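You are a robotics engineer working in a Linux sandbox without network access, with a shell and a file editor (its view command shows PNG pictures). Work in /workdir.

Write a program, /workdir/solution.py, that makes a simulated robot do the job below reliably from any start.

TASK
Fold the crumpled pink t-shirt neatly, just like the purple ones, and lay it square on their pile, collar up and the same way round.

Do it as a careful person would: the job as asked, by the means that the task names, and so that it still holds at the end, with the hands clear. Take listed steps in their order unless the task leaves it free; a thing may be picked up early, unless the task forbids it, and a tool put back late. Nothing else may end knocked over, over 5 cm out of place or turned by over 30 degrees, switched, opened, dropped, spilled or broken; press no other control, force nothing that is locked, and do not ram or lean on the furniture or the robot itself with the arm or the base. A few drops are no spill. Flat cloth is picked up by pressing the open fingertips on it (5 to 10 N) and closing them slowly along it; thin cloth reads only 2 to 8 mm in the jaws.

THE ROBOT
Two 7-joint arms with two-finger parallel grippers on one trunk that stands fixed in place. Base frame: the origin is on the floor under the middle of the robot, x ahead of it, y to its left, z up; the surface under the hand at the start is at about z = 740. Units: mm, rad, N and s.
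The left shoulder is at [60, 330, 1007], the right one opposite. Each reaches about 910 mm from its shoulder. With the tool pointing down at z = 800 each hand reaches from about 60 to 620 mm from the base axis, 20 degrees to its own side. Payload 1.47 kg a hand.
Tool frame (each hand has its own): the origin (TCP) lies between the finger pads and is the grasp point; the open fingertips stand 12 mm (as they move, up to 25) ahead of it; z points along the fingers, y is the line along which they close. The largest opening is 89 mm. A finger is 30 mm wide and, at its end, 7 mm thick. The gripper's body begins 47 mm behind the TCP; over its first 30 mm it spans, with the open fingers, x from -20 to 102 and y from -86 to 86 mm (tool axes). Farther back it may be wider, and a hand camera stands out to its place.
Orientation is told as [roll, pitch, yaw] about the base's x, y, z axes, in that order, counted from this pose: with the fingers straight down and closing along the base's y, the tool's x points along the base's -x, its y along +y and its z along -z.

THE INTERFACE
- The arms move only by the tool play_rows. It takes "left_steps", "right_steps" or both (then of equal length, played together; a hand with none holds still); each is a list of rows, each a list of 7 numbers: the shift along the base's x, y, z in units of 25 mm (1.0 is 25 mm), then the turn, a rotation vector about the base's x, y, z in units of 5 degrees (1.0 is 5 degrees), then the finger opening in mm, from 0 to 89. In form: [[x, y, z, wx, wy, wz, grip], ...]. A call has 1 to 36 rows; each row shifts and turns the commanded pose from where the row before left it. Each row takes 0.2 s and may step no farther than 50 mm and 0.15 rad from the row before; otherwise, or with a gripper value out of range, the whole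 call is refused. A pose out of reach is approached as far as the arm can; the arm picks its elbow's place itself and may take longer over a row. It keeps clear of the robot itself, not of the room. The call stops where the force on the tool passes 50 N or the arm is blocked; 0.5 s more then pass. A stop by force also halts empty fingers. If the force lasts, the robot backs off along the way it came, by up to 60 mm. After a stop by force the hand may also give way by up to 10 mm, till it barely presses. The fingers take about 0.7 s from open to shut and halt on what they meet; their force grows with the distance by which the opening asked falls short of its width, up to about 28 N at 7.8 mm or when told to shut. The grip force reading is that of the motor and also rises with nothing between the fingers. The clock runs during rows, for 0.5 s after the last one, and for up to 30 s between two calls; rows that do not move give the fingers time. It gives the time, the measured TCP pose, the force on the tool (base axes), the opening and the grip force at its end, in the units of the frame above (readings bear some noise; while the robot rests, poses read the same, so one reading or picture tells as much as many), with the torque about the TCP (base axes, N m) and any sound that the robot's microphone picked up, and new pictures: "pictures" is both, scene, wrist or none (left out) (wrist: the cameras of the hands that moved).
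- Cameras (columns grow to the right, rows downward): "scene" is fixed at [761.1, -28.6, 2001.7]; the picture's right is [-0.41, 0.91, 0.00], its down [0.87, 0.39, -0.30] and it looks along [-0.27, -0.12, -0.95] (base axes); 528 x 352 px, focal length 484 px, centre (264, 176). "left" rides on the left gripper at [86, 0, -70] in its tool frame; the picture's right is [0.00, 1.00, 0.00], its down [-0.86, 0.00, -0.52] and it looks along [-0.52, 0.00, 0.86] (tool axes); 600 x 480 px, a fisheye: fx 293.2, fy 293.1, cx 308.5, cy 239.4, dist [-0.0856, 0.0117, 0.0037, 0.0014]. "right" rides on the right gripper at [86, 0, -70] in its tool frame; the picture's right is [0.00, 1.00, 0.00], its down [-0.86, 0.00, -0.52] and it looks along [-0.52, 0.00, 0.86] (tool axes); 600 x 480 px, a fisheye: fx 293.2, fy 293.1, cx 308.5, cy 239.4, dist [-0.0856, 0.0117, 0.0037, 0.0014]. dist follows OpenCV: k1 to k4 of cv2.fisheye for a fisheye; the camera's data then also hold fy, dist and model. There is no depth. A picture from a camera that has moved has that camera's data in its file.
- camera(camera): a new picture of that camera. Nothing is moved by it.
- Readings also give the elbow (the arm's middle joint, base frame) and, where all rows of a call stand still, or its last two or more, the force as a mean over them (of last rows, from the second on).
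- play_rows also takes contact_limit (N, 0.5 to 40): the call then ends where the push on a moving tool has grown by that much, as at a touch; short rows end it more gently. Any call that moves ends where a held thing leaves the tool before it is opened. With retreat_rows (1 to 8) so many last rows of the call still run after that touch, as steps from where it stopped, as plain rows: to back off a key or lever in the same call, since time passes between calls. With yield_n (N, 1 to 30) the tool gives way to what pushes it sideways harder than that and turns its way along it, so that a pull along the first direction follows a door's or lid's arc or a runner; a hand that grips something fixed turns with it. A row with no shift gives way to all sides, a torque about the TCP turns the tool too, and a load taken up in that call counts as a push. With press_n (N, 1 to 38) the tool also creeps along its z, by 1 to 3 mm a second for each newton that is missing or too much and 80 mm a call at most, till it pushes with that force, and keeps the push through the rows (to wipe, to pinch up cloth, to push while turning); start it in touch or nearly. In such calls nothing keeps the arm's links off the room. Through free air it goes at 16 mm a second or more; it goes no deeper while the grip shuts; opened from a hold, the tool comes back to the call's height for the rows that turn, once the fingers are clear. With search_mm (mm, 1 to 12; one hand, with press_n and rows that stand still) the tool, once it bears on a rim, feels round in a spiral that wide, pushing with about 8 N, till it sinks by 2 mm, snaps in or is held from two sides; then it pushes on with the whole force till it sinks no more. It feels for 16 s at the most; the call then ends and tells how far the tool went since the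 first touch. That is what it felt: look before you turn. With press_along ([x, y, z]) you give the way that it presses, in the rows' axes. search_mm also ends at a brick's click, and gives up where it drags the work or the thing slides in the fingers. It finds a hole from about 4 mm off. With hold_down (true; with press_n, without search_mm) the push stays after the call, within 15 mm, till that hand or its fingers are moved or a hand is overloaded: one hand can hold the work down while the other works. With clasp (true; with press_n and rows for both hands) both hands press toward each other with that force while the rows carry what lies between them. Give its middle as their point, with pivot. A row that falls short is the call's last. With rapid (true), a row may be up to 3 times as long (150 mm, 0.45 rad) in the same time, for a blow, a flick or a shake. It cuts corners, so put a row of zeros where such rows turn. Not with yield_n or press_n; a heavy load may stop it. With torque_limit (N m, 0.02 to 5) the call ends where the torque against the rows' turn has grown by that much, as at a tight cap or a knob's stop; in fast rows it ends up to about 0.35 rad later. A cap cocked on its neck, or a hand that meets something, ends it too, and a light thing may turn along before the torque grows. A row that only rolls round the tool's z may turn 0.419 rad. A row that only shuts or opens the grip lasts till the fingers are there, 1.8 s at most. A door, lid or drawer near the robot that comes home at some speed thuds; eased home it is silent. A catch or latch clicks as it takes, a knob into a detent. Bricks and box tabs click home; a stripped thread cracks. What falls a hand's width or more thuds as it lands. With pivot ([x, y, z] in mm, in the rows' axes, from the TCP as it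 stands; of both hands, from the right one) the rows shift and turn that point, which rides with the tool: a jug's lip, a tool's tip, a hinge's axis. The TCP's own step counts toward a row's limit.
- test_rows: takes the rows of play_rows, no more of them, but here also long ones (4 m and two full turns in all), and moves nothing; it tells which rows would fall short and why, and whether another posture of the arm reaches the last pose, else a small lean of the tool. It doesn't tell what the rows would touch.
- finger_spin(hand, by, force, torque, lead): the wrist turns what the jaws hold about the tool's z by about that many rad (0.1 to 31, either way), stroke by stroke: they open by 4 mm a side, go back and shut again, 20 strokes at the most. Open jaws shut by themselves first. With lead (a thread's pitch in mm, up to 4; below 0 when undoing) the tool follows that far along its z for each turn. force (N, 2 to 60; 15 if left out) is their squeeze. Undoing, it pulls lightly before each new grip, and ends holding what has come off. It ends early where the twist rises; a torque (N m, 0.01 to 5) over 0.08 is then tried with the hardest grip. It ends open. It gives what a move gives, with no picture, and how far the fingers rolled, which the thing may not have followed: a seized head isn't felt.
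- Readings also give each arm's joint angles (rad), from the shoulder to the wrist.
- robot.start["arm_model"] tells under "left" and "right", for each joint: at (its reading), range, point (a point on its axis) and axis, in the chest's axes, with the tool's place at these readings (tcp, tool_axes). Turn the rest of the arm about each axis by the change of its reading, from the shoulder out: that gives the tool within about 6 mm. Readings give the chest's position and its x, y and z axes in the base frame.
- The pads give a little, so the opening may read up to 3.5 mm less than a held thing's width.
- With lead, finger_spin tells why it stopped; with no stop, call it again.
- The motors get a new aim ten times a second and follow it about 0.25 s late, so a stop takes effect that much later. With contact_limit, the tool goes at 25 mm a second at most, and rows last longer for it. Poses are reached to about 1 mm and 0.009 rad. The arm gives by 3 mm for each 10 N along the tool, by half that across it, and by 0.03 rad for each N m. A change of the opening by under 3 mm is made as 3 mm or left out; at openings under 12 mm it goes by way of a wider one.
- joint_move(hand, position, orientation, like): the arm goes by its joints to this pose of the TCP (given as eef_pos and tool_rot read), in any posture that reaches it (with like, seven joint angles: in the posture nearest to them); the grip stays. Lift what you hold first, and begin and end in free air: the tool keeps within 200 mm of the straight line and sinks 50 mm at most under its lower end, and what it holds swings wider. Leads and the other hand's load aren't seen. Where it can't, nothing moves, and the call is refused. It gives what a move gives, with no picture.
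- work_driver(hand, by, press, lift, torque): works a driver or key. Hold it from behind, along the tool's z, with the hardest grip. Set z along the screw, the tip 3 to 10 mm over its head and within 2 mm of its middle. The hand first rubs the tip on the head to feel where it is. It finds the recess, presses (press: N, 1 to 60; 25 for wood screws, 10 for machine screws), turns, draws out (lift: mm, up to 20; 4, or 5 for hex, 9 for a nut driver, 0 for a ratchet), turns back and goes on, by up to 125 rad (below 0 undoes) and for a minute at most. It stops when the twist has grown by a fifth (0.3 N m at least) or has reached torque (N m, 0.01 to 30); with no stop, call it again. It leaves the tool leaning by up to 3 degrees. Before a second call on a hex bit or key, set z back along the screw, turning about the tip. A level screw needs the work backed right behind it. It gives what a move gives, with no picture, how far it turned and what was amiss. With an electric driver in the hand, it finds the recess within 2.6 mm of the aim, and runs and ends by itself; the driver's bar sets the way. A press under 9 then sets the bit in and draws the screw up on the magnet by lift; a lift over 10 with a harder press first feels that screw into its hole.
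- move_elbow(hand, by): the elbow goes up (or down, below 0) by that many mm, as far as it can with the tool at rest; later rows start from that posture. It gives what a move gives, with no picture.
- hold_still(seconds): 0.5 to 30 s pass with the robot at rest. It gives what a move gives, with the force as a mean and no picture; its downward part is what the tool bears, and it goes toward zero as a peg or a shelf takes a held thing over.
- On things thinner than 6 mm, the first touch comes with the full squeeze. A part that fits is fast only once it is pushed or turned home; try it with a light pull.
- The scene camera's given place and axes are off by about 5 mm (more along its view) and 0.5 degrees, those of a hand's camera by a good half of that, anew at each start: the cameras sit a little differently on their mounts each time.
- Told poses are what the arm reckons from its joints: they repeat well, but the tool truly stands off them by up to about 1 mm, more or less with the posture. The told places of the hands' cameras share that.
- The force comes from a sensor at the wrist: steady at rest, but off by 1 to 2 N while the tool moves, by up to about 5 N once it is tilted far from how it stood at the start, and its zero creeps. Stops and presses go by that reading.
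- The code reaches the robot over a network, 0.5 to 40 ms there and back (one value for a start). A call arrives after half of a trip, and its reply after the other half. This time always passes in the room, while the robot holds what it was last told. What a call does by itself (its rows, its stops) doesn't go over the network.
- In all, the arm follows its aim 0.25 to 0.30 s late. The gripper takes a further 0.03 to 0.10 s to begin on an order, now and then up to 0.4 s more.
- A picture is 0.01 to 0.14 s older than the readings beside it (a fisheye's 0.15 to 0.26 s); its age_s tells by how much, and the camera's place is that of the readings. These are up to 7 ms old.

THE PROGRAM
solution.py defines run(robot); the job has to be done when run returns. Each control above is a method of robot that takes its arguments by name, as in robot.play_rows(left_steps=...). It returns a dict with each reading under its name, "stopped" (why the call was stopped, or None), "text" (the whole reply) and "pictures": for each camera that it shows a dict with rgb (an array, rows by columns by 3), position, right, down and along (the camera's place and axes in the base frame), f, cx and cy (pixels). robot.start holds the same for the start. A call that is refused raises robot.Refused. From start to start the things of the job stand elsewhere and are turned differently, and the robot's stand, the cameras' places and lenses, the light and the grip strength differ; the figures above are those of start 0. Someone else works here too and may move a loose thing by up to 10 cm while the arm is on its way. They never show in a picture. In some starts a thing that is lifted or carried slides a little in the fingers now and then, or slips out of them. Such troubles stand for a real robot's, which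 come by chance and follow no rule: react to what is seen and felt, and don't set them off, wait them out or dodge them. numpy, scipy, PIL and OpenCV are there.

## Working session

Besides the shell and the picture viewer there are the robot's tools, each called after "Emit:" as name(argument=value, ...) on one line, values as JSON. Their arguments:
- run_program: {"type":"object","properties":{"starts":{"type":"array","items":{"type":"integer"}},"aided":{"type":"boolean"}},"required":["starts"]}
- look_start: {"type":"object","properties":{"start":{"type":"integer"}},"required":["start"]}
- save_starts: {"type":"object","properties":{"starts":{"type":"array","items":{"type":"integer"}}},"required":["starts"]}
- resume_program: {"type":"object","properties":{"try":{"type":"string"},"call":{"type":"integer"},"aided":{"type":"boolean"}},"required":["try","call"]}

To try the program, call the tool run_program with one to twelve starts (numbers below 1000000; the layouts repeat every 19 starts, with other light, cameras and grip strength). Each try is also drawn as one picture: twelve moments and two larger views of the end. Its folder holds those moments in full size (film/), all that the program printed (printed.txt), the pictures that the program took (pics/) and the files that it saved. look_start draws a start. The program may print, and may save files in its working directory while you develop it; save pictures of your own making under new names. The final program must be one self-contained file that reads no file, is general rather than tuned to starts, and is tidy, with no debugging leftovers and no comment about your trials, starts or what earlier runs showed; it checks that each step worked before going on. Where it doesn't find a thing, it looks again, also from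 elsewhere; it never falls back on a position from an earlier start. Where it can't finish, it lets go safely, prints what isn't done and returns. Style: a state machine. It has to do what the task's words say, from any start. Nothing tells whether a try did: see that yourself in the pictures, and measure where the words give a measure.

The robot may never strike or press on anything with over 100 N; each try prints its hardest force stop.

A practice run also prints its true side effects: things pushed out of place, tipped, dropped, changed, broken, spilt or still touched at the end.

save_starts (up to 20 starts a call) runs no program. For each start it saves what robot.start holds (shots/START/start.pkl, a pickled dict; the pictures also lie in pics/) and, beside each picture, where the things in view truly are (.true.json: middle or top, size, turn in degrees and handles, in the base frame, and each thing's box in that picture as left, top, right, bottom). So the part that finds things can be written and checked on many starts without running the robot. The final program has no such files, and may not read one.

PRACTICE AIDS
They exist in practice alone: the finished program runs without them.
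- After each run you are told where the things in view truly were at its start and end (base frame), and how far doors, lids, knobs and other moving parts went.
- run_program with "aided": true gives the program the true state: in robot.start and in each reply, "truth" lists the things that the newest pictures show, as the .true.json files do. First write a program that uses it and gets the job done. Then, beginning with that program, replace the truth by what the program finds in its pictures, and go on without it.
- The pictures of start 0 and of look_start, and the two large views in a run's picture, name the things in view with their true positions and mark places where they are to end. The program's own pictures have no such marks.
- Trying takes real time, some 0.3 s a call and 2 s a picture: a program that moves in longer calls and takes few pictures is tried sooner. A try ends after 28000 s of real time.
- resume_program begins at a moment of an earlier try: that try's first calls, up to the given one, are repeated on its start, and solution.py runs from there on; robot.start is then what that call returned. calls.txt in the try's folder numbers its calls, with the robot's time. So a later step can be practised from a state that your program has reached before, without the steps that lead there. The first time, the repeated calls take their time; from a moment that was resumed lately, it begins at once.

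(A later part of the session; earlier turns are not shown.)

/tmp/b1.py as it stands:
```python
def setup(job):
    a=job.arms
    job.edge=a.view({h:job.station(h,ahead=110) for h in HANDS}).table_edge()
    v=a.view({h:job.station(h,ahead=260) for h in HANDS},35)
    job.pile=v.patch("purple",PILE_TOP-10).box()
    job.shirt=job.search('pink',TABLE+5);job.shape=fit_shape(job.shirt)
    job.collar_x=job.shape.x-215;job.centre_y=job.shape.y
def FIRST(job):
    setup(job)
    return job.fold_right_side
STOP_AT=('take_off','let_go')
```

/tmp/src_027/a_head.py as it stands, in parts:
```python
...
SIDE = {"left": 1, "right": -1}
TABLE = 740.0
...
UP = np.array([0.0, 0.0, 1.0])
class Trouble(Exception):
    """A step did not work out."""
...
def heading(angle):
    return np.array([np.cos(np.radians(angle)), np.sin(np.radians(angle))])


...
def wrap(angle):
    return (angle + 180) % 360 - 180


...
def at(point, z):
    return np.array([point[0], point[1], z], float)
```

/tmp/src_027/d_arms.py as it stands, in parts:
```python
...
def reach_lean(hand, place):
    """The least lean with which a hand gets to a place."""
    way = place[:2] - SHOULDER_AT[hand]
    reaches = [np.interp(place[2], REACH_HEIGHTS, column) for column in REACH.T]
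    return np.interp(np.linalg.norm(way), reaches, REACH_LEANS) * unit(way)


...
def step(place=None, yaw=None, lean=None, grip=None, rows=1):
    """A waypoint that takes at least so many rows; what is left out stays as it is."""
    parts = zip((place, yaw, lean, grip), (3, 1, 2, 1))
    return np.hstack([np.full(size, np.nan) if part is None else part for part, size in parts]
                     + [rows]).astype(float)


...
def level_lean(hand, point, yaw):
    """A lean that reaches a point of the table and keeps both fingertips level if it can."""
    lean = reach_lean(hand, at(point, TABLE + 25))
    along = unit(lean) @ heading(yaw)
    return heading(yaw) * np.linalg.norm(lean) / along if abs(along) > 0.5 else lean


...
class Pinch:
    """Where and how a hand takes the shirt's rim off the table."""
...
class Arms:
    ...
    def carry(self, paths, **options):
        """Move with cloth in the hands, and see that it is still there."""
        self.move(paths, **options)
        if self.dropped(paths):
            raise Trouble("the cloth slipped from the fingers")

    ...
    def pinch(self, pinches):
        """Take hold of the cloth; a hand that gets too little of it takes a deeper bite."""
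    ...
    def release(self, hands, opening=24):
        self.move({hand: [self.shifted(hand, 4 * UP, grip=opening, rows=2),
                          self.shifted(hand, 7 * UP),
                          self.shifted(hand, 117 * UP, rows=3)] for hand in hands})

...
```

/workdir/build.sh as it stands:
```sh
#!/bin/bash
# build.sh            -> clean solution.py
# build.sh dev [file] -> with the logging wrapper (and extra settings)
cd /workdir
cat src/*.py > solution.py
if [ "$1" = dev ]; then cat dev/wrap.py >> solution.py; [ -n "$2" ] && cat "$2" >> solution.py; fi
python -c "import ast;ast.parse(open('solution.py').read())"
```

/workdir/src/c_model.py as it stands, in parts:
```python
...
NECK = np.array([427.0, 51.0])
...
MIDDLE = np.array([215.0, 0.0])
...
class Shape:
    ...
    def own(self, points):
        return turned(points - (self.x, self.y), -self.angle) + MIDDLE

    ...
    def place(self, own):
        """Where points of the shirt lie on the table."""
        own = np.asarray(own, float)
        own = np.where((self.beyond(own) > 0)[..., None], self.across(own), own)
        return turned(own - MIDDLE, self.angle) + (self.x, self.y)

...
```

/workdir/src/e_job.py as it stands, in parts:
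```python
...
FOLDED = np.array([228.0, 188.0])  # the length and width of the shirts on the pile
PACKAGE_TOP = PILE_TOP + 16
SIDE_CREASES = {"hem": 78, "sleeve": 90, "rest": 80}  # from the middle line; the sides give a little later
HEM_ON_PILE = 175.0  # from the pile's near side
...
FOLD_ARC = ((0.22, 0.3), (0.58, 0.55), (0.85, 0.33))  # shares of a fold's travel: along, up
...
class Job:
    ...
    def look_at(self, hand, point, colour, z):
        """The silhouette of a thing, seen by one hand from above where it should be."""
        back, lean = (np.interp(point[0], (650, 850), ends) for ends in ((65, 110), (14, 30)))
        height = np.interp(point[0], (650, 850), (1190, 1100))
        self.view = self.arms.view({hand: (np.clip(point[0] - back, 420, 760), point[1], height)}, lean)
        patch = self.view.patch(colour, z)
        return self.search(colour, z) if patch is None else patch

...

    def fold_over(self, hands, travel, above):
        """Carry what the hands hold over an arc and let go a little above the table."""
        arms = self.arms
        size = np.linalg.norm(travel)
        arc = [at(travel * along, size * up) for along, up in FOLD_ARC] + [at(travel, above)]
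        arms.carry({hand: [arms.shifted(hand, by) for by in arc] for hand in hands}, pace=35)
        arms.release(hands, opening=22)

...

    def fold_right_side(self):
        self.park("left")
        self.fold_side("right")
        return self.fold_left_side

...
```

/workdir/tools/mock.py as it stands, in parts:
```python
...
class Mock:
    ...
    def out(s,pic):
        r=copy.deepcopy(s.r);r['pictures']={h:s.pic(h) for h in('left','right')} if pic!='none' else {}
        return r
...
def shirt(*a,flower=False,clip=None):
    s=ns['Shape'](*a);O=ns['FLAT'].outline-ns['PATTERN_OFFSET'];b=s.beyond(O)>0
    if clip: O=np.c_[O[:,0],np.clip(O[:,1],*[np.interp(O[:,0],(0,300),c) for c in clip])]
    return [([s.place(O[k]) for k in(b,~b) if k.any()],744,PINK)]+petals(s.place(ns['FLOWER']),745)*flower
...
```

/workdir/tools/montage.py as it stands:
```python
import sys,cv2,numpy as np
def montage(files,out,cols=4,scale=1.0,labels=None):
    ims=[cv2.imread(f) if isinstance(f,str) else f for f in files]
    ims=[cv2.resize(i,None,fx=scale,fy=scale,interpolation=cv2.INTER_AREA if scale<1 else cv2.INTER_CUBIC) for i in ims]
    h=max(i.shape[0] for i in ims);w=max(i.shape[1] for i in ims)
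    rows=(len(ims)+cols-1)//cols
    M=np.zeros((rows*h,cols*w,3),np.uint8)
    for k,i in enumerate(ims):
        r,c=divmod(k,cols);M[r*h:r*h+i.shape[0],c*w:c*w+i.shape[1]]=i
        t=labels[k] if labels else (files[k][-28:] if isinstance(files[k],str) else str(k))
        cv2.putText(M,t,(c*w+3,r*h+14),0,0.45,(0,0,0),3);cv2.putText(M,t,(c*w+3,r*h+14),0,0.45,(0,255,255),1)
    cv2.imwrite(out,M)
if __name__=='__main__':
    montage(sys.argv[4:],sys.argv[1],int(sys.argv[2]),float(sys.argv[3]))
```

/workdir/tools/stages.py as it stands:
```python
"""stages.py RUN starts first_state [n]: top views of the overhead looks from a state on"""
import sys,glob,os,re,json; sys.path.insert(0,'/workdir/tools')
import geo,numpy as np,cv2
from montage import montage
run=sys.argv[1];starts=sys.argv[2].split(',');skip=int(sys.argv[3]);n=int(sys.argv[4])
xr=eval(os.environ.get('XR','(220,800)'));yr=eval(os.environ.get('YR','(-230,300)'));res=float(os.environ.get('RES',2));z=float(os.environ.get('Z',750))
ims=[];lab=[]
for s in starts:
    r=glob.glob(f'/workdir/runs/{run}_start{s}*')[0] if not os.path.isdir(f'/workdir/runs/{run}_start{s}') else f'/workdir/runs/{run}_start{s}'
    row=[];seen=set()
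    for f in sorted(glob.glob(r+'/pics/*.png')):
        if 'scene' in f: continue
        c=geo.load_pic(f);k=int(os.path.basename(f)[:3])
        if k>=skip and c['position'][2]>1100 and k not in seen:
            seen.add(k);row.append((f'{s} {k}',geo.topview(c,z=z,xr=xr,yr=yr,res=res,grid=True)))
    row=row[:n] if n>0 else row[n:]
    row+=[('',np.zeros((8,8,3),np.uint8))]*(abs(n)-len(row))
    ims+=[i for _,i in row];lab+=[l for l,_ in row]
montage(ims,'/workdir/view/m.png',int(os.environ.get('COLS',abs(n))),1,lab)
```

View /workdir/view/m.png

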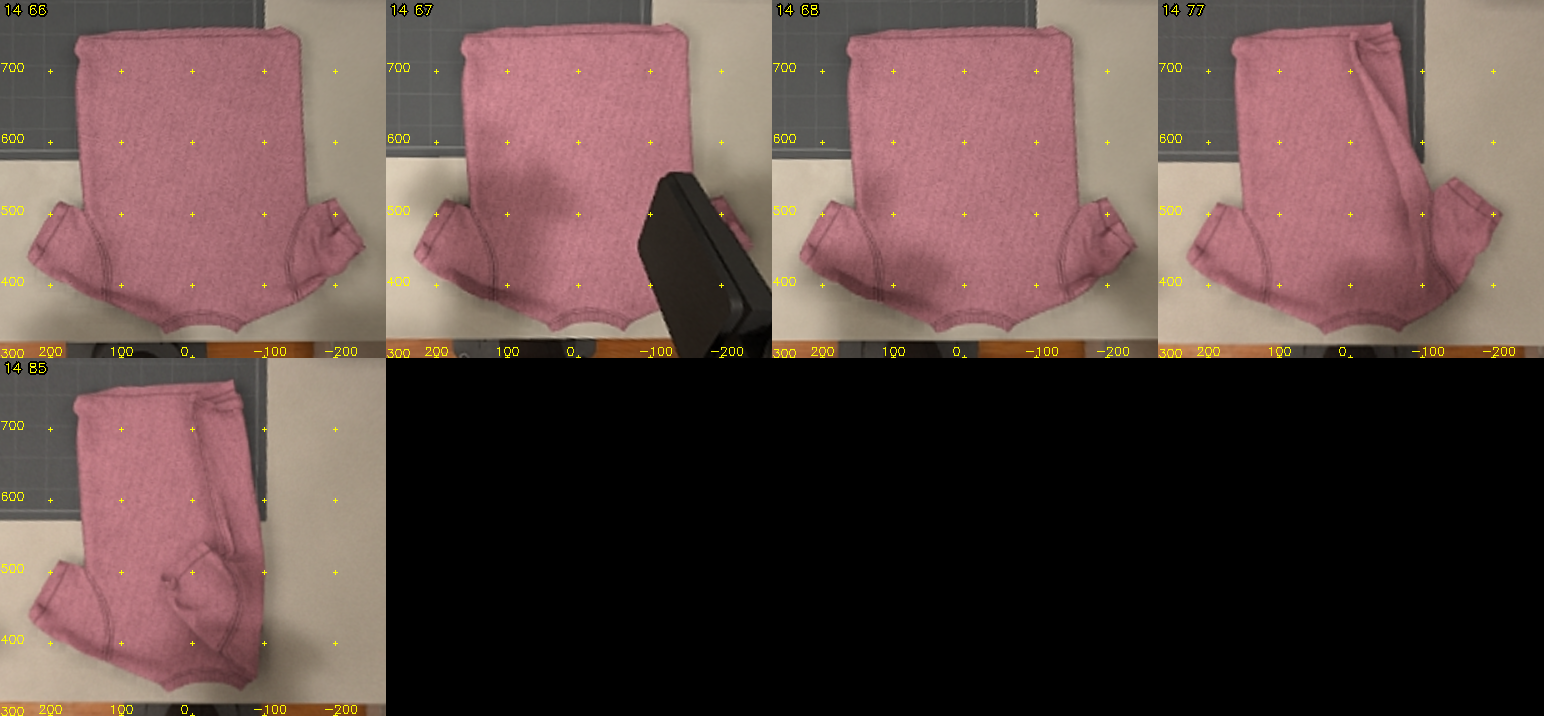

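```bash
cd /workdir; python - <<'E'
p='src/e_job.py';s=open(p).read()
def sub(a,b,n=1):
    global s
    assert s.count(a)>=1,a
    s=s.replace(a,b) if n==0 else s.replace(a,b,n)
def between(a,b,new):
    global s
    i=s.index(a);j=s.index(b,i);s=s[:i]+new+s[j:]
between('    def fold_over(self','    def fold_right_side','''    def fold_over(self, hand, goal, above):
        """Carry what a hand holds over an arc to a place, and let go a little above the table."""
        arms = self.arms
        start = arms.place(hand)
        travel = goal - start[:2]
        size = np.linalg.norm(travel)
        arc = [start + at(travel * along, size * up) for along, up in FOLD_ARC] + [start + at(travel, above)]
        arms.carry({hand: [step(place, lean=1.2 * reach_lean(hand, place + 60 * UP)) for place in arc]}, pace=35)
        arms.release([hand], opening=22)

    def outermost(self, part, side):
        """The point of the shirt's rim by which a part of one side is folded in."""
        u, v = (self.shape.own(self.shirt.outline) * (1, side)).T
        if abs(u.max() - NECK[0]) > 30 or abs(u.min()) > 30:
            raise Trouble("the shirt has shifted")
        appeal = {"hem": v - 3 * abs(u - 25), "sleeve": np.where(u > 190, v + 0.35 * u, 0), "rest": v}
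        return self.shirt.outline[np.argmax(appeal[part])]

    def fold_side(self, hand):
        """Fold one side in: the hem's corner, the sleeve, and then whatever still sticks out."""
        shape, side = self.shape, -SIDE[hand]
        outward, middle = heading(shape.angle + 90 * side), shape.place(MIDDLE)
        sleeve = self.outermost("sleeve", side)  # the hem will drag it out of its place
        for part in ("hem", "sleeve", "rest", "rest", "none"):
            if (self.outermost("rest", side) - middle) @ outward < FOLDED[1] / 2 + 10:
                return
            if part == "none":
                raise Trouble("a side does not stay folded")
            point = self.outermost(part, side)
            inset, band, above = (10, 20, 20) if part == "sleeve" else (7, 6, 12)
            lean = level_lean(hand, point, shape.angle) + (np.interp(point[0], (420, 520), (0, 6)), 0)
            self.arms.pinch({hand: Pinch(point, outward, 180 + wrap(shape.angle - 180), lean, inset, 26, band)})
            origin = sleeve - inset * outward if part == "sleeve" else self.arms.place(hand)[:2]
            beyond = max((origin - middle) @ outward - SIDE_CREASES[part], 15)
            self.fold_over(hand, origin - 2 * beyond * outward + (part == "hem") * 10 * heading(shape.angle), above)
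            self.shirt = self.look_at(hand, middle, "pink", TABLE + 10)

''')
open(p,'w').write(s)
E
./build.sh dev; python tools/mock.py | grep -v "^#\|border" | head -30; ./build.sh dev /tmp/b1.py
```

```text
== get_ready
   box [ 947. -197.] 0.0 228 184 fill 0.98
== hang_up
== stretch
== hang_and_lay [700  40] -1 305 
== survey
   fit [592.0, 0.0, 360.0, 0.0, 94.0, 0.4, 3.1, 3.1, 5.0] area 106220.0
== spread
== hang_and_lay [786.  38.] -1 427.0  0
== survey
   fit [621.9, -0.2, 218.4, 138.5, 49.8, 0.6, 2.8, 2.4, 6.9] area 91948.0
== spread
== hang_and_lay [389.  38.] 1 394.0  35
== survey
   fit [584.9, 60.0, 180.1, 0.0, 400.0, 1.2, 3.1, 3.1, 2.9] area 141060.0
== fold_right_side
== fold_left_side
== turn_hem_back
   box [587.  60.] 0.0 424 186 fill 0.97
   box [452.  60.] 0.0 238 190 fill 0.97
== draw_pile
   box [ 943. -194.] 0.0 224 186 fill 0.98
   box [705.  60.] 0.0 224 186 fill 0.98
== lay_hem_on_pile
== fold_collar_over
== check_stack
   box [706.  60.] 0.0 230 190 fill 0.99
   CHECK far,left / near,right [[1.0, 0.0], [-1.0, 0.0]] fill 0.991 neat True
== return_pile
   box [706.  60.] 0.0 230 190 fill 0.99
```

Emit:
resume_program(try="022_start14", call=47, aided=true)

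```text
start 14: the program ran to its end; ended at 304 s after 80 calls; force stops 0; side effects: none; picture: runs/030_start14/film.png
truly, at the start (base frame, mm): pink t-shirt middle [671.0, -324.0, 772.0], its own corners (two of the hem, then the upper outer ends) [[665.0, -374.0, 741.0], [654.0, -309.0, 741.0], [638.0, -244.0, 741.0], [721.0, -380.0, 741.0]], the middle of its top edge [660.0, -282.0, 779.0], 18% lying open
truly, at the end (base frame, mm): pink t-shirt middle [933.0, -238.0, 816.0], its own corners (two of the hem, then the upper outer ends) [[973.0, -222.0, 816.0], [1000.0, -258.0, 815.0], [931.0, -214.0, 832.0], [939.0, -193.0, 812.0]], the middle of its top edge [1042.0, -248.0, 804.0], 26% lying open
```

```bash
cd /workdir; grep -v "^#\|border" runs/030_start14/log.txt | cut -c1-220 | awk '!(/^    [TP]/ && $0==last[$1]){print} {last[$1]=$0}'; XR=300,850 YR=-250,250 RES=1.5 COLS=6 python tools/stages.py 030 14 68 12
```

```text
    T [[736, 164, 743], [746, -132, 742], [447, -227, 746], [429, 227, 747]] neck [340.0, -11.0, 742.0] open 0.95 top 764.0 corners [[429, 227, 747], [451, -243, 749], [748, -142, 744], [744, 161, 757]]
   box [ 933. -240.] 0.0 228 190 fill 0.92
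   fit [543.2, -0.2, 182.1, 0.0, 400.0, 2.0, 13.1, 9.2, 14.0] area 142344.0
== fold_right_side
    P [([941.0, -244.0, 792.0], -90.0), ([947.0, -250.0, 771.0], -89.0), ([950.0, -246.0, 750.0], -91.0)]
    T [[736, 161, 741], [738, -9, 761], [490, -203, 745], [431, 226, 749]] neck [343.0, -14.0, 742.0] open 0.83 top 765.0 corners [[332, -69, 742], [769, -61, 747], [748, 159, 753], [431, 226, 749]]
    T [[736, 161, 742], [737, 0, 763], [431, 49, 749], [431, 226, 749]] neck [343.0, -13.0, 742.0] open 0.7 top 765.0 corners [[431, 226, 749], [351, -93, 747], [767, -62, 744], [748, 158, 753]]
== fold_left_side
    T [[736, 27, 763], [744, 3, 756], [438, 51, 749], [483, 208, 750]] neck [349.0, -8.0, 742.0] open 0.57 top 770.0 corners [[405, 135, 750], [354, -89, 747], [772, -54, 742], [766, 75, 743]]
    T [[734, 26, 764], [744, 4, 756], [435, 46, 749], [437, -54, 764]] neck [347.0, -13.0, 742.0] open 0.46 top 774.0 corners [[356, 74, 745], [353, -94, 747], [772, -54, 743], [764, 76, 745]]
== turn_hem_back
   box [556.2  -3.4] 2.5 432 170 fill 0.9
    T [[751, 32, 761], [764, 1, 758], [445, 48, 749], [452, -53, 763]] neck [357.0, -14.0, 742.0] open 0.46 top 773.0 corners [[365, 74, 746], [365, -94, 747], [778, -49, 745], [756, 82, 753]]
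    T [[344, 28, 741], [324, -31, 749], [451, 40, 748], [450, -60, 756]] neck [369.0, -22.0, 742.0] open 0.25 top 783.0 corners [[349, 66, 752], [334, -73, 757], [540, -94, 757], [539, 69, 751]]
   box [438. -10.] 0.0 222 178 fill 0.9
== draw_pile
   box [ 934. -243.] 0.0 218 180 fill 0.93
    STOPPED stopped in row 3 (right hand): the held thing left the tool; the commanded pose is now the measured one
    P [([681.0, -7.0, 792.0], -90.0), ([687.0, -13.0, 771.0], -89.0), ([690.0, -9.0, 750.0], -92.0)]
   box [677.  -5.] 0.0 220 184 fill 0.91
    P [([687.0, -6.0, 792.0], -89.0), ([693.0, -12.0, 771.0], -88.0), ([696.0, -8.0, 750.0], -91.0)]
   box [683.  -4.] 0.0 220 182 fill 0.92
== lay_hem_on_pile
== fold_collar_over
    T [[712, 8, 819], [737, -25, 822], [464, 49, 748], [470, -53, 758]] neck [380.0, -18.0, 742.0] open 0.44 top 833.0 corners [[382, 71, 744], [392, -96, 747], [753, -88, 813], [743, 63, 821]]
    P [([691.0, -6.0, 792.0], -90.0), ([697.0, -12.0, 771.0], -89.0), ([700.0, -8.0, 750.0], -91.0)]
== check_stack
    T [[717, 9, 816], [744, -26, 815], [676, 20, 833], [683, 39, 812]] neck [787.0, -16.0, 804.0] open 0.26 top 843.0 corners [[577, -82, 819], [786, -93, 808], [788, 71, 817], [591, 89, 817]]
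   box [689.9  -4.3] -4.5 223 186 fill 0.89
   CHECK far,left / near,right [[-1.0, 0.0], [-5.0, 0.0]] fill 0.891 neat True
== return_pile
   box [689.9  -4.7] -4.0 222 185 fill 0.9
    STOPPED stopped in row 3 (right hand): the held thing left the tool; the commanded pose is now the measured one
    T [[973, -222, 816], [1000, -258, 815], [931, -214, 832], [939, -193, 812]] neck [1042.0, -248.0, 804.0] open 0.26 top 843.0 corners [[833, -314, 819], [1041, -325, 807], [1042, -159, 816], [848, -148, 819]]
    P [([947.0, -237.0, 792.0], -90.0), ([952.0, -243.0, 771.0], -88.0), ([955.0, -239.0, 750.0], -91.0)]
   box [ 944.6 -236.1] -4.5 218 187 fill 0.88
== finish
END t 303.8 real 826 edge 318.0 collar 328.1767783379207 cy -0.20281727378930745
```

View /workdir/view/m.png

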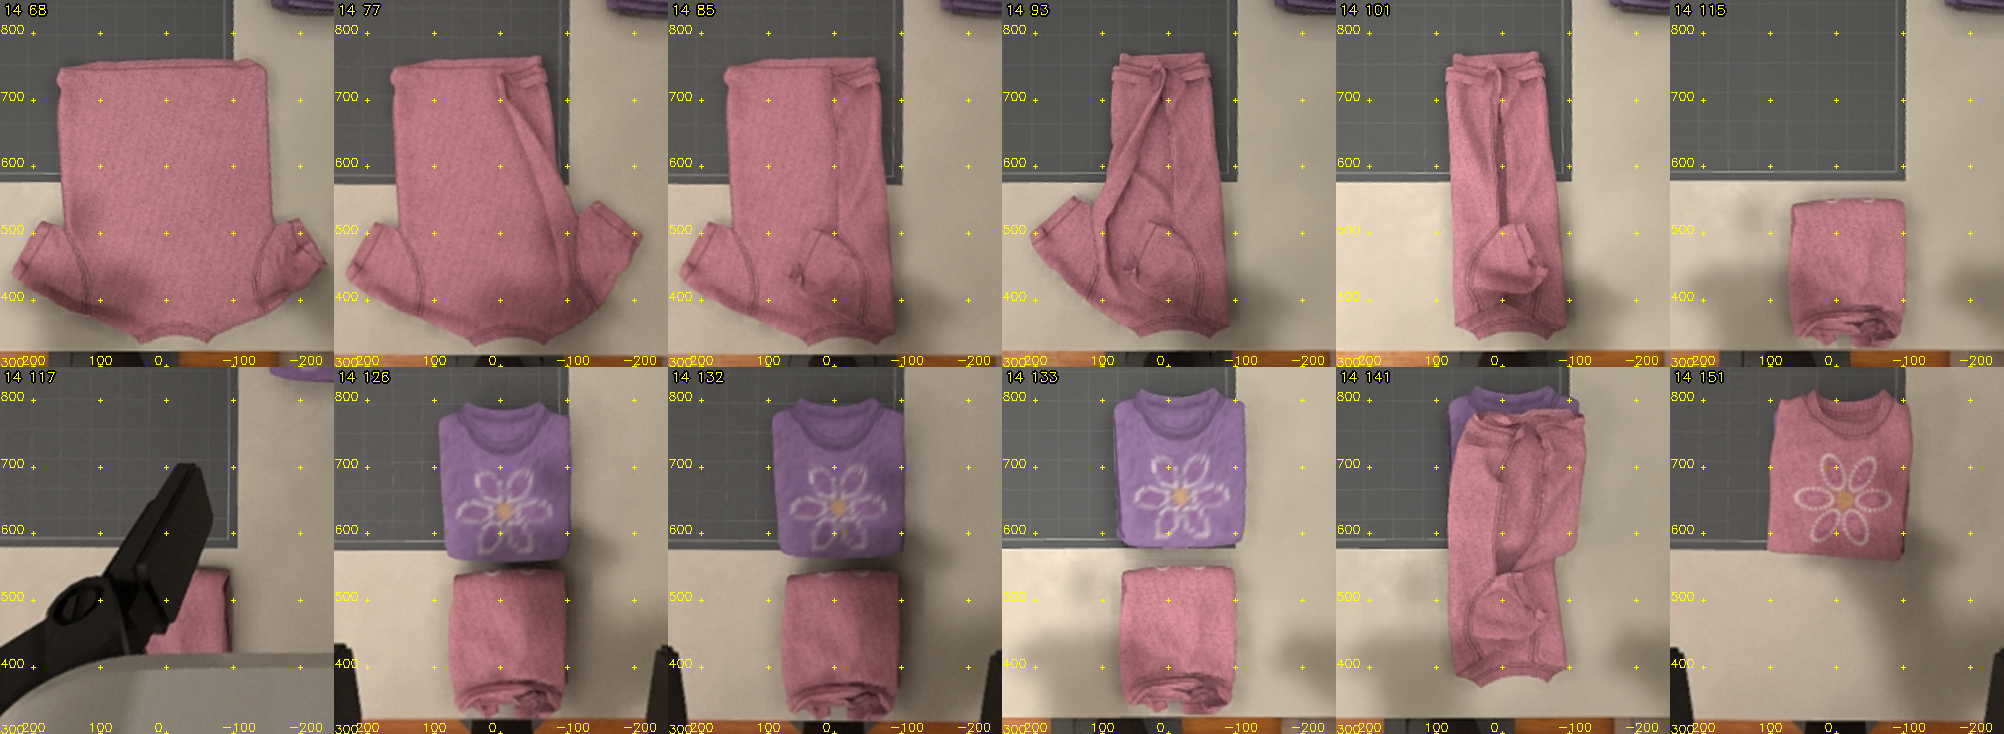

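```bash
cd /workdir; sed -i 's/SIDE_CREASES = {"hem": 78, "sleeve": 90, "rest": 80}/SIDE_CREASES = {"hem": 82, "sleeve": 92, "rest": 82}/' src/e_job.py; echo "T_MAX=480" > /tmp/f.py; ./build.sh dev /tmp/f.py; cp -r src /tmp/src_031
```

```text
(no output)
```

Emit:
run_program(starts=[20,21,22,26,27,28,30,31,32,34,36,37], aided=true)

```text
start 20: the program ran to its end; ended at 380 s after 155 calls; force stops 0; side effects: tee pile was pushed out of place; picture: runs/031_start20/film.png
truly, at the start (base frame, mm): pink t-shirt middle [657.0, -220.0, 772.0], its own corners (two of the hem, then the upper outer ends) [[644.0, -268.0, 741.0], [642.0, -203.0, 741.0], [635.0, -136.0, 741.0], [699.0, -282.0, 741.0]], the middle of its top edge [651.0, -177.0, 779.0], 18% lying open
truly, at the end (base frame, mm): pink t-shirt middle [414.0, -160.0, 770.0], its own corners (two of the hem, then the upper outer ends) [[400.0, -63.0, 764.0], [383.0, -149.0, 819.0], [382.0, -208.0, 764.0], [462.0, -206.0, 741.0]], the middle of its top edge [437.0, -125.0, 752.0], 18% lying open; folded purple t-shirt middle [621.0, 96.0, 792.0], turned -90.0 degrees; folded purple t-shirt middle [626.0, 89.0, 771.0], turned -89.0 degrees

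start 21: the program ran to its end; ended at 511 s after 215 calls; force stops 0; side effects: none; picture: runs/031_start21/film.png
truly, at the start (base frame, mm): pink t-shirt middle [669.0, -164.0, 773.0], its own corners (two of the hem, then the upper outer ends) [[656.0, -212.0, 741.0], [655.0, -147.0, 741.0], [647.0, -80.0, 741.0], [711.0, -227.0, 741.0]], the middle of its top edge [664.0, -121.0, 779.0], 19% lying open
truly, at the end (base frame, mm): pink t-shirt middle [613.0, 41.0, 747.0], its own corners (two of the hem, then the upper outer ends) [[403.0, -110.0, 742.0], [445.0, 171.0, 742.0], [710.0, 280.0, 741.0], [715.0, -189.0, 750.0]], the middle of its top edge [653.0, 44.0, 742.0], 78% lying open

start 22: the program ran to its end; ended at 297 s after 119 calls; force stops 0; side effects: none; picture: runs/031_start22/film.png
truly, at the start (base frame, mm): pink t-shirt middle [554.0, -276.0, 772.0], its own corners (two of the hem, then the upper outer ends) [[520.0, -313.0, 741.0], [548.0, -254.0, 741.0], [572.0, -191.0, 741.0], [563.0, -351.0, 741.0]], the middle of its top edge [568.0, -235.0, 779.0], 18% lying open
truly, at the end (base frame, mm): pink t-shirt middle [829.0, -201.0, 817.0], its own corners (two of the hem, then the upper outer ends) [[891.0, -152.0, 813.0], [875.0, -282.0, 810.0], [824.0, -247.0, 814.0], [809.0, -161.0, 815.0]], the middle of its top edge [953.0, -228.0, 804.0], 29% lying open

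start 26: the program ran to its end; ended at 310 s after 131 calls; force stops 0; side effects: tee pile was pushed out of place; bling tee is still touched; picture: runs/031_start26/film.png
truly, at the start (base frame, mm): pink t-shirt middle [630.0, -103.0, 772.0], its own corners (two of the hem, then the upper outer ends) [[628.0, -153.0, 741.0], [612.0, -89.0, 741.0], [589.0, -26.0, 741.0], [685.0, -154.0, 741.0]], the middle of its top edge [615.0, -62.0, 779.0], 18% lying open
truly, at the end (base frame, mm): pink t-shirt middle [469.0, -42.0, 966.0], its own corners (two of the hem, then the upper outer ends) [[428.0, 49.0, 995.0], [467.0, -32.0, 1230.0], [472.0, -68.0, 923.0], [533.0, 14.0, 776.0]], the middle of its top edge [431.0, -66.0, 804.0], 15% lying open

start 27: the program ran to its end; ended at 263 s after 112 calls; force stops 0; side effects: tee pile was pushed out of place; picture: runs/031_start27/film.png
truly, at the start (base frame, mm): pink t-shirt middle [608.0, -111.0, 772.0], its own corners (two of the hem, then the upper outer ends) [[611.0, -161.0, 741.0], [589.0, -100.0, 741.0], [560.0, -39.0, 741.0], [668.0, -157.0, 741.0]], the middle of its top edge [589.0, -72.0, 779.0], 19% lying open
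truly, at the end (base frame, mm): pink t-shirt middle [489.0, -54.0, 778.0], its own corners (two of the hem, then the upper outer ends) [[429.0, -3.0, 754.0], [482.0, -14.0, 845.0], [478.0, -138.0, 744.0], [520.0, -96.0, 741.0]], the middle of its top edge [554.0, -16.0, 770.0], 19% lying open; folded purple t-shirt middle [633.0, 87.0, 792.0], turned -89.0 degrees; folded purple t-shirt middle [639.0, 82.0, 771.0], turned -88.0 degrees

start 28: the program ran to its end; ended at 262 s after 109 calls; force stops 0; side effects: tee pile was pushed out of place; picture: runs/031_start28/film.png
truly, at the start (base frame, mm): pink t-shirt middle [639.0, -161.0, 772.0], its own corners (two of the hem, then the upper outer ends) [[625.0, -209.0, 741.0], [625.0, -144.0, 741.0], [618.0, -77.0, 741.0], [681.0, -224.0, 741.0]], the middle of its top edge [634.0, -118.0, 779.0], 18% lying open
truly, at the end (base frame, mm): pink t-shirt middle [423.0, -195.0, 771.0], its own corners (two of the hem, then the upper outer ends) [[398.0, -156.0, 808.0], [413.0, -231.0, 779.0], [353.0, -176.0, 749.0], [378.0, -150.0, 741.0]], the middle of its top edge [392.0, -205.0, 743.0], 16% lying open; folded purple t-shirt middle [634.0, 62.0, 792.0], turned -89.0 degrees; folded purple t-shirt middle [641.0, 57.0, 771.0], turned -88.0 degrees

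start 30: the program ran to its end; ended at 361 s after 139 calls; force stops 0; side effects: tee pile was pushed out of place; bling tee is still touched; picture: runs/031_start30/film.png
truly, at the start (base frame, mm): pink t-shirt middle [618.0, -203.0, 772.0], its own corners (two of the hem, then the upper outer ends) [[587.0, -243.0, 741.0], [611.0, -182.0, 741.0], [629.0, -117.0, 741.0], [633.0, -277.0, 741.0]], the middle of its top edge [629.0, -161.0, 779.0], 19% lying open
truly, at the end (base frame, mm): pink t-shirt middle [498.0, -44.0, 988.0], its own corners (two of the hem, then the upper outer ends) [[570.0, -46.0, 889.0], [478.0, 12.0, 758.0], [509.0, -58.0, 818.0], [529.0, -30.0, 1154.0]], the middle of its top edge [548.0, -102.0, 1061.0], 14% lying open

start 31: the program ran to its end; ended at 250 s after 106 calls; force stops 0; side effects: tee pile was pushed out of place; picture: runs/031_start31/film.png
truly, at the start (base frame, mm): pink t-shirt middle [649.0, -161.0, 772.0], its own corners (two of the hem, then the upper outer ends) [[634.0, -209.0, 741.0], [635.0, -144.0, 741.0], [630.0, -76.0, 741.0], [689.0, -225.0, 741.0]], the middle of its top edge [645.0, -118.0, 779.0], 18% lying open
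truly, at the end (base frame, mm): pink t-shirt middle [531.0, -104.0, 776.0], its own corners (two of the hem, then the upper outer ends) [[465.0, -111.0, 742.0], [498.0, -88.0, 790.0], [586.0, -43.0, 763.0], [496.0, -175.0, 741.0]], the middle of its top edge [565.0, -50.0, 742.0], 18% lying open; folded purple t-shirt middle [688.0, 78.0, 792.0], turned -96.0 degrees; folded purple t-shirt middle [694.0, 62.0, 771.0], turned -95.0 degrees

start 32: the program ran to its end; ended at 362 s after 151 calls; force stops 0; side effects: none; picture: runs/031_start32/film.png
truly, at the start (base frame, mm): pink t-shirt middle [593.0, -144.0, 772.0], its own corners (two of the hem, then the upper outer ends) [[570.0, -188.0, 741.0], [582.0, -124.0, 741.0], [589.0, -57.0, 741.0], [621.0, -213.0, 741.0]], the middle of its top edge [597.0, -100.0, 779.0], 18% lying open; folded purple t-shirt middle [841.0, -193.0, 792.0], turned -90.0 degrees; folded purple t-shirt middle [847.0, -199.0, 771.0], turned -89.0 degrees
truly, at the end (base frame, mm): pink t-shirt middle [849.0, -196.0, 817.0], its own corners (two of the hem, then the upper outer ends) [[913.0, -153.0, 821.0], [918.0, -217.0, 818.0], [883.0, -171.0, 813.0], [811.0, -103.0, 818.0]], the middle of its top edge [961.0, -206.0, 804.0], 26% lying open

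start 34: the program ran to its end; ended at 488 s after 201 calls; force stops 0; side effects: none; picture: runs/031_start34/film.png
truly, at the start (base frame, mm): pink t-shirt middle [568.0, -331.0, 772.0], its own corners (two of the hem, then the upper outer ends) [[570.0, -380.0, 741.0], [549.0, -319.0, 741.0], [521.0, -257.0, 741.0], [627.0, -377.0, 741.0]], the middle of its top edge [550.0, -291.0, 779.0], 19% lying open
truly, at the end (base frame, mm): pink t-shirt middle [596.0, 20.0, 748.0], its own corners (two of the hem, then the upper outer ends) [[684.0, 271.0, 742.0], [598.0, 129.0, 741.0], [636.0, -160.0, 761.0], [399.0, 92.0, 751.0]], the middle of its top edge [526.0, -129.0, 747.0], 57% lying open

start 36: the program ran to its end; ended at 179 s after 68 calls; force stops 0; side effects: none; picture: runs/031_start36/film.png
truly, at the start (base frame, mm): pink t-shirt middle [683.0, -120.0, 772.0], its own corners (two of the hem, then the upper outer ends) [[685.0, -170.0, 741.0], [664.0, -109.0, 741.0], [636.0, -47.0, 741.0], [742.0, -167.0, 741.0]], the middle of its top edge [665.0, -81.0, 779.0], 19% lying open
truly, at the end (base frame, mm): pink t-shirt middle [656.0, 33.0, 753.0], its own corners (two of the hem, then the upper outer ends) [[619.0, 66.0, 760.0], [574.0, 195.0, 741.0], [704.0, 252.0, 753.0], [667.0, -99.0, 778.0]], the middle of its top edge [618.0, 30.0, 751.0], 37% lying open

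start 37: the program ran to its end; ended at 520 s after 211 calls; force stops 0; side effects: none; picture: runs/031_start37/film.png
truly, at the start (base frame, mm): pink t-shirt middle [623.0, -333.0, 772.0], its own corners (two of the hem, then the upper outer ends) [[598.0, -376.0, 741.0], [613.0, -313.0, 741.0], [622.0, -246.0, 741.0], [649.0, -403.0, 741.0]], the middle of its top edge [628.0, -290.0, 779.0], 19% lying open
truly, at the end (base frame, mm): pink t-shirt middle [646.0, -8.0, 748.0], its own corners (two of the hem, then the upper outer ends) [[501.0, 64.0, 742.0], [703.0, 256.0, 750.0], [494.0, 55.0, 752.0], [619.0, -185.0, 762.0]], the middle of its top edge [638.0, -106.0, 770.0], 50% lying open
```

```bash
cd /workdir; cat > tools/brief.sh <<'E'
#!/bin/bash
# brief.sh RUN starts...
r=$1; shift
for s in "$@"; do echo "--- $s"; grep -E "^==|Trouble|fit|END|Error|CHECK|Not done|dev stop" runs/${r}_start$s/log.txt | grep -v "hang_and_lay\|== survey\|^package" | sed -E 's/^ *//; s/== //; s/area [0-9.]*//; s/, /,/g; s/\.[0-9]+//g; s/fit \[[-0-9]+,[-0-9]+,/[/; s/,0,400,/ flat /; s/  */ /g; s/; the commanded.*//; s/far,left . near,right//' | tr '\n' '|' | cut -c1-1700; echo; done
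E
tools/brief.sh 031 20 21 22 26 27 28 30 31 32 34 36 37
```

```text
--- 20
get_ready|hang_up|stretch|[222,136,10,4,27,31,32] |hang_up|stretch|[226,131,47,5,13,23,49] |hang_up|stretch|[222,136,74,2,12,13,15] |spread|[178 flat 7,20,13,65] |spread|[181 flat 7,15,12,58] |fold_right_side|fold_left_side|turn_hem_back|draw_pile|Trouble: a hand did not get to its place|let_go|take_off|Trouble: a hand did not get to its place|let_go|take_off|Trouble: a hand did not get to its place|let_go|take_off|Trouble: a hand did not get to its place|let_go|take_off|Trouble: a hand did not get to its place|let_go|dev stop|END t 380 real 2210 edge 266 collar 300 cy 90|

--- 21
get_ready|hang_up|stretch|[233,126,49,3,37,11,13] |spread|[179,104,116,5,26,45,16] |spread|[176 flat 6,28,10,57] |spread|[186 flat 6,19,12,70] |fold_right_side|fold_left_side|turn_hem_back|draw_pile|lay_hem_on_pile|fold_collar_over|check_stack|Trouble: a hand did not get to its place|let_go|take_off|Trouble: a hand did not get to its place|let_go|take_off|Trouble: a hand did not get to its place|let_go|take_off|[343,265,-0,13,18,252,204] |hang_up|stretch|[112,229,-4,9,14,112,129] |hang_up|stretch|[65,290,-9,7,57,65,82] |hang_up|stretch|[0,1,113,2,26,4,12] |spread|dev stop|END t 511 real 2652 edge 318 collar 348 cy 41|

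--- 22
get_ready|hang_up|stretch|[226,135,34,3,11,16,17] |spread|[171 flat 11,28,37,74] |spread|[183 flat 8,20,30,64] |spread|[182 flat 2,12,7,25] |fold_right_side|fold_left_side|turn_hem_back|draw_pile|lay_hem_on_pile|fold_collar_over|check_stack|CHECK  [[-11,-8],[9,6]] fill 0 neat True|return_pile|finish|END t 297 real 1703 edge 218 collar 300 cy 48|

--- 26
get_ready|hang_up|stretch|[225,133,78,3,14,17,13] |spread|[179 flat 6,15,11,55] |spread|[183 flat 4,10,15,40] |spread|[182 flat 3,14,14,34] |fold_right_side|fold_left_side|turn_hem_back|draw_pile|Trouble: a hand did not get to its place|let_go|take_off|Trouble: a hand did not get to its place|let_go|take_off|Trouble: a hand did not get to its place|let_go|take_off|Trouble: a hand did not get to its place|let_go|take_off|Trouble: a hand did not get to its place|let_go|dev stop|END t 310 real 1868 edge 268 collar 300 cy 90|

--- 27
get_ready|hang_up|stretch|[359,0,113,3,16,8,26] |spread|[188,154,211,2,2,10,25] |spread|[181 flat 1,4,6,20] |fold_right_side|fold_left_side|turn_hem_back|draw_pile|Trouble: a hand did not get to its place|let_go|take_off|Trouble: a hand did not get to its place|let_go|take_off|Trouble: a hand did not get to its place|let_go|take_off|Trouble: a hand did not get to its place|let_go|take_off|Trouble: a hand did not get to its place|let_go|dev stop|END t 262 real 1561 edge 268 collar 300 cy 90|

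--- 28
get_ready|hang_up|stretch|[231,126,94,2,18,10,21] |spread|[179 flat 4,21,14,20] |spread|[181 flat 3,18,10,8] |fold_right_side|fold_left_side|turn_hem_back|draw_pile|Trouble: a hand did not get to its place|let_go|take_off|Trouble: a hand did not get to its place|let_go|take_off|Trouble: a hand did not get to its place|let_go|take_off|Trouble: a hand did not get to its place|let_go|take_off|Trouble: a hand did not get to its place|let_go|dev stop|END t 261 real 1418 edge 270 collar 300 cy 43|

--- 30
get_ready|hang_up|stretch|[316,41,-16,3,24,12,14] |spread|[180,172,191,5,9,50,73] |spread|[181,106,133,5,28,50,22] |spread|[172 flat 9,9,30,72] |spread|[189 flat 9,13,36,82] |spread|[180 flat 2,10,8,24] |fold_right_side|fold_left_side|turn_hem_back|draw_pile|Trouble: a hand did not get to its place|let_go|take_off|Trouble: a hand did not get to its place|let_go|take_off|Trouble: a hand did not get to its place|let_go|take_off|Trouble: a hand did not get to its place|let_go|take_off|Trouble: a hand did not get to its place|let_go|dev stop|END t 361 real 2195 edge 318 collar 348 cy 90|

--- 31
get_ready|hang_up|stretch|[227,133,41,2,12,13,16] |spread|[183 flat 5,37,8,48] |spread|[182 flat 4,19,8,64] |fold_right_side|fold_left_side|turn_hem_back|draw_pile|Trouble: a hand did not get to its place|let_go|take_off|Trouble: a hand did not get to its place|let_go|take_off|Trouble: a hand did not get to its place|let_go|take_off|Trouble: a hand did not get to its place|let_go|take_off|Trouble: a hand did not get to its place|let_go|dev stop|END t 249 real 1355 edge 316 collar 346 cy 45|

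--- 32
get_ready|hang_up|stretch|[313,47,-38,4,35,23,16] |spread|[180,116,78,5,32,61,14] |spread|[166,283,136,5,10,32,14] |spread|[180 flat 5,7,28,30] |spread|[182 flat 2,8,7,17] |fold_right_side|fold_left_side|turn_hem_back|draw_pile|lay_hem_on_pile|fold_collar_over|check_stack|CHECK  [[-7,-1],[5,1]] fill 0 neat True|return_pile|finish|END t 361 real 2226 edge 218 collar 300 cy 41|

--- 34
get_ready|hang_up|stretch|[224,135,32,1,2,9,18] |spread|[167 flat 11,34,34,65] |hang_up|stretch|[223,136,38,2,14,12,10] |spread|[171 flat 8,19,32,68] |spread|[193 flat 5,7,13,64] |spread|[182 flat 4,7,9,59] |fold_right_side|fold_left_side|turn_hem_back|draw_pile|lay_hem_on_pile|fold_collar_over|check_stack|CHECK  [[4,16],[-15,3]] fill 0 neat False|take_off|[20,274,5,13,15,236,189] |hang_up|stretch|[105,19,59,7,38,28,61] |hang_up|stretch|[230,133,36,3,9,11,17] |spread|dev stop|END t 488 real 2580 edge 218 collar 300 cy 0|

--- 36
get_ready|hang_up|stretch|[223,135,23,3,23,26,24] |spread|[95,188,99,8,0,47,51] |hang_up|stretch|[98,270,0,13,52,60,26] |hang_up|Trouble: a hand did not get to its place|let_go|[96,270,0,13,49,56,21] |hang_up|Trouble: a hand did not get to its place|let_go|[197,142,-24,12,81,116,100] |hang_up|Trouble: a hand did not get to its place|let_go|[95,264,11,12,45,57,22] |hang_up|Trouble: a hand did not get to its place|let_go|[93,266,6,12,45,55,23] |hang_up|Trouble: a hand did not get to its place|let_go|dev stop|END t 178 real 1112 edge 320 collar 350 cy 90|

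--- 37
get_ready|hang_up|stretch|[226,132,9,6,36,39,42] |hang_up|stretch|[353,5,63,2,13,19,10] |spread|[179 flat 6,21,23,8] |hang_up|stretch|[356,3,77,1,10,8,14] |spread|[180 flat 5,15,32,16] |spread|[181 flat 5,28,9,11] |spread|[180 flat 3,20,9,10] |spread|[180 flat 3,10,14,8] |spread|[180 flat 4,11,14,11] |fold_right_side|fold_left_side|turn_hem_back|draw_pile|lay_hem_on_pile|fold_collar_over|check_stack|CHECK  [[-22,10],[-12,-4]] fill 0 neat False|take_off|[124,87,-1,14,38,245,192] |hang_up|stretch|[314,46,-3,6,18,50,36] |hang_up|dev stop|END t 519 real 2693 edge 268 collar 300 cy 0|
```

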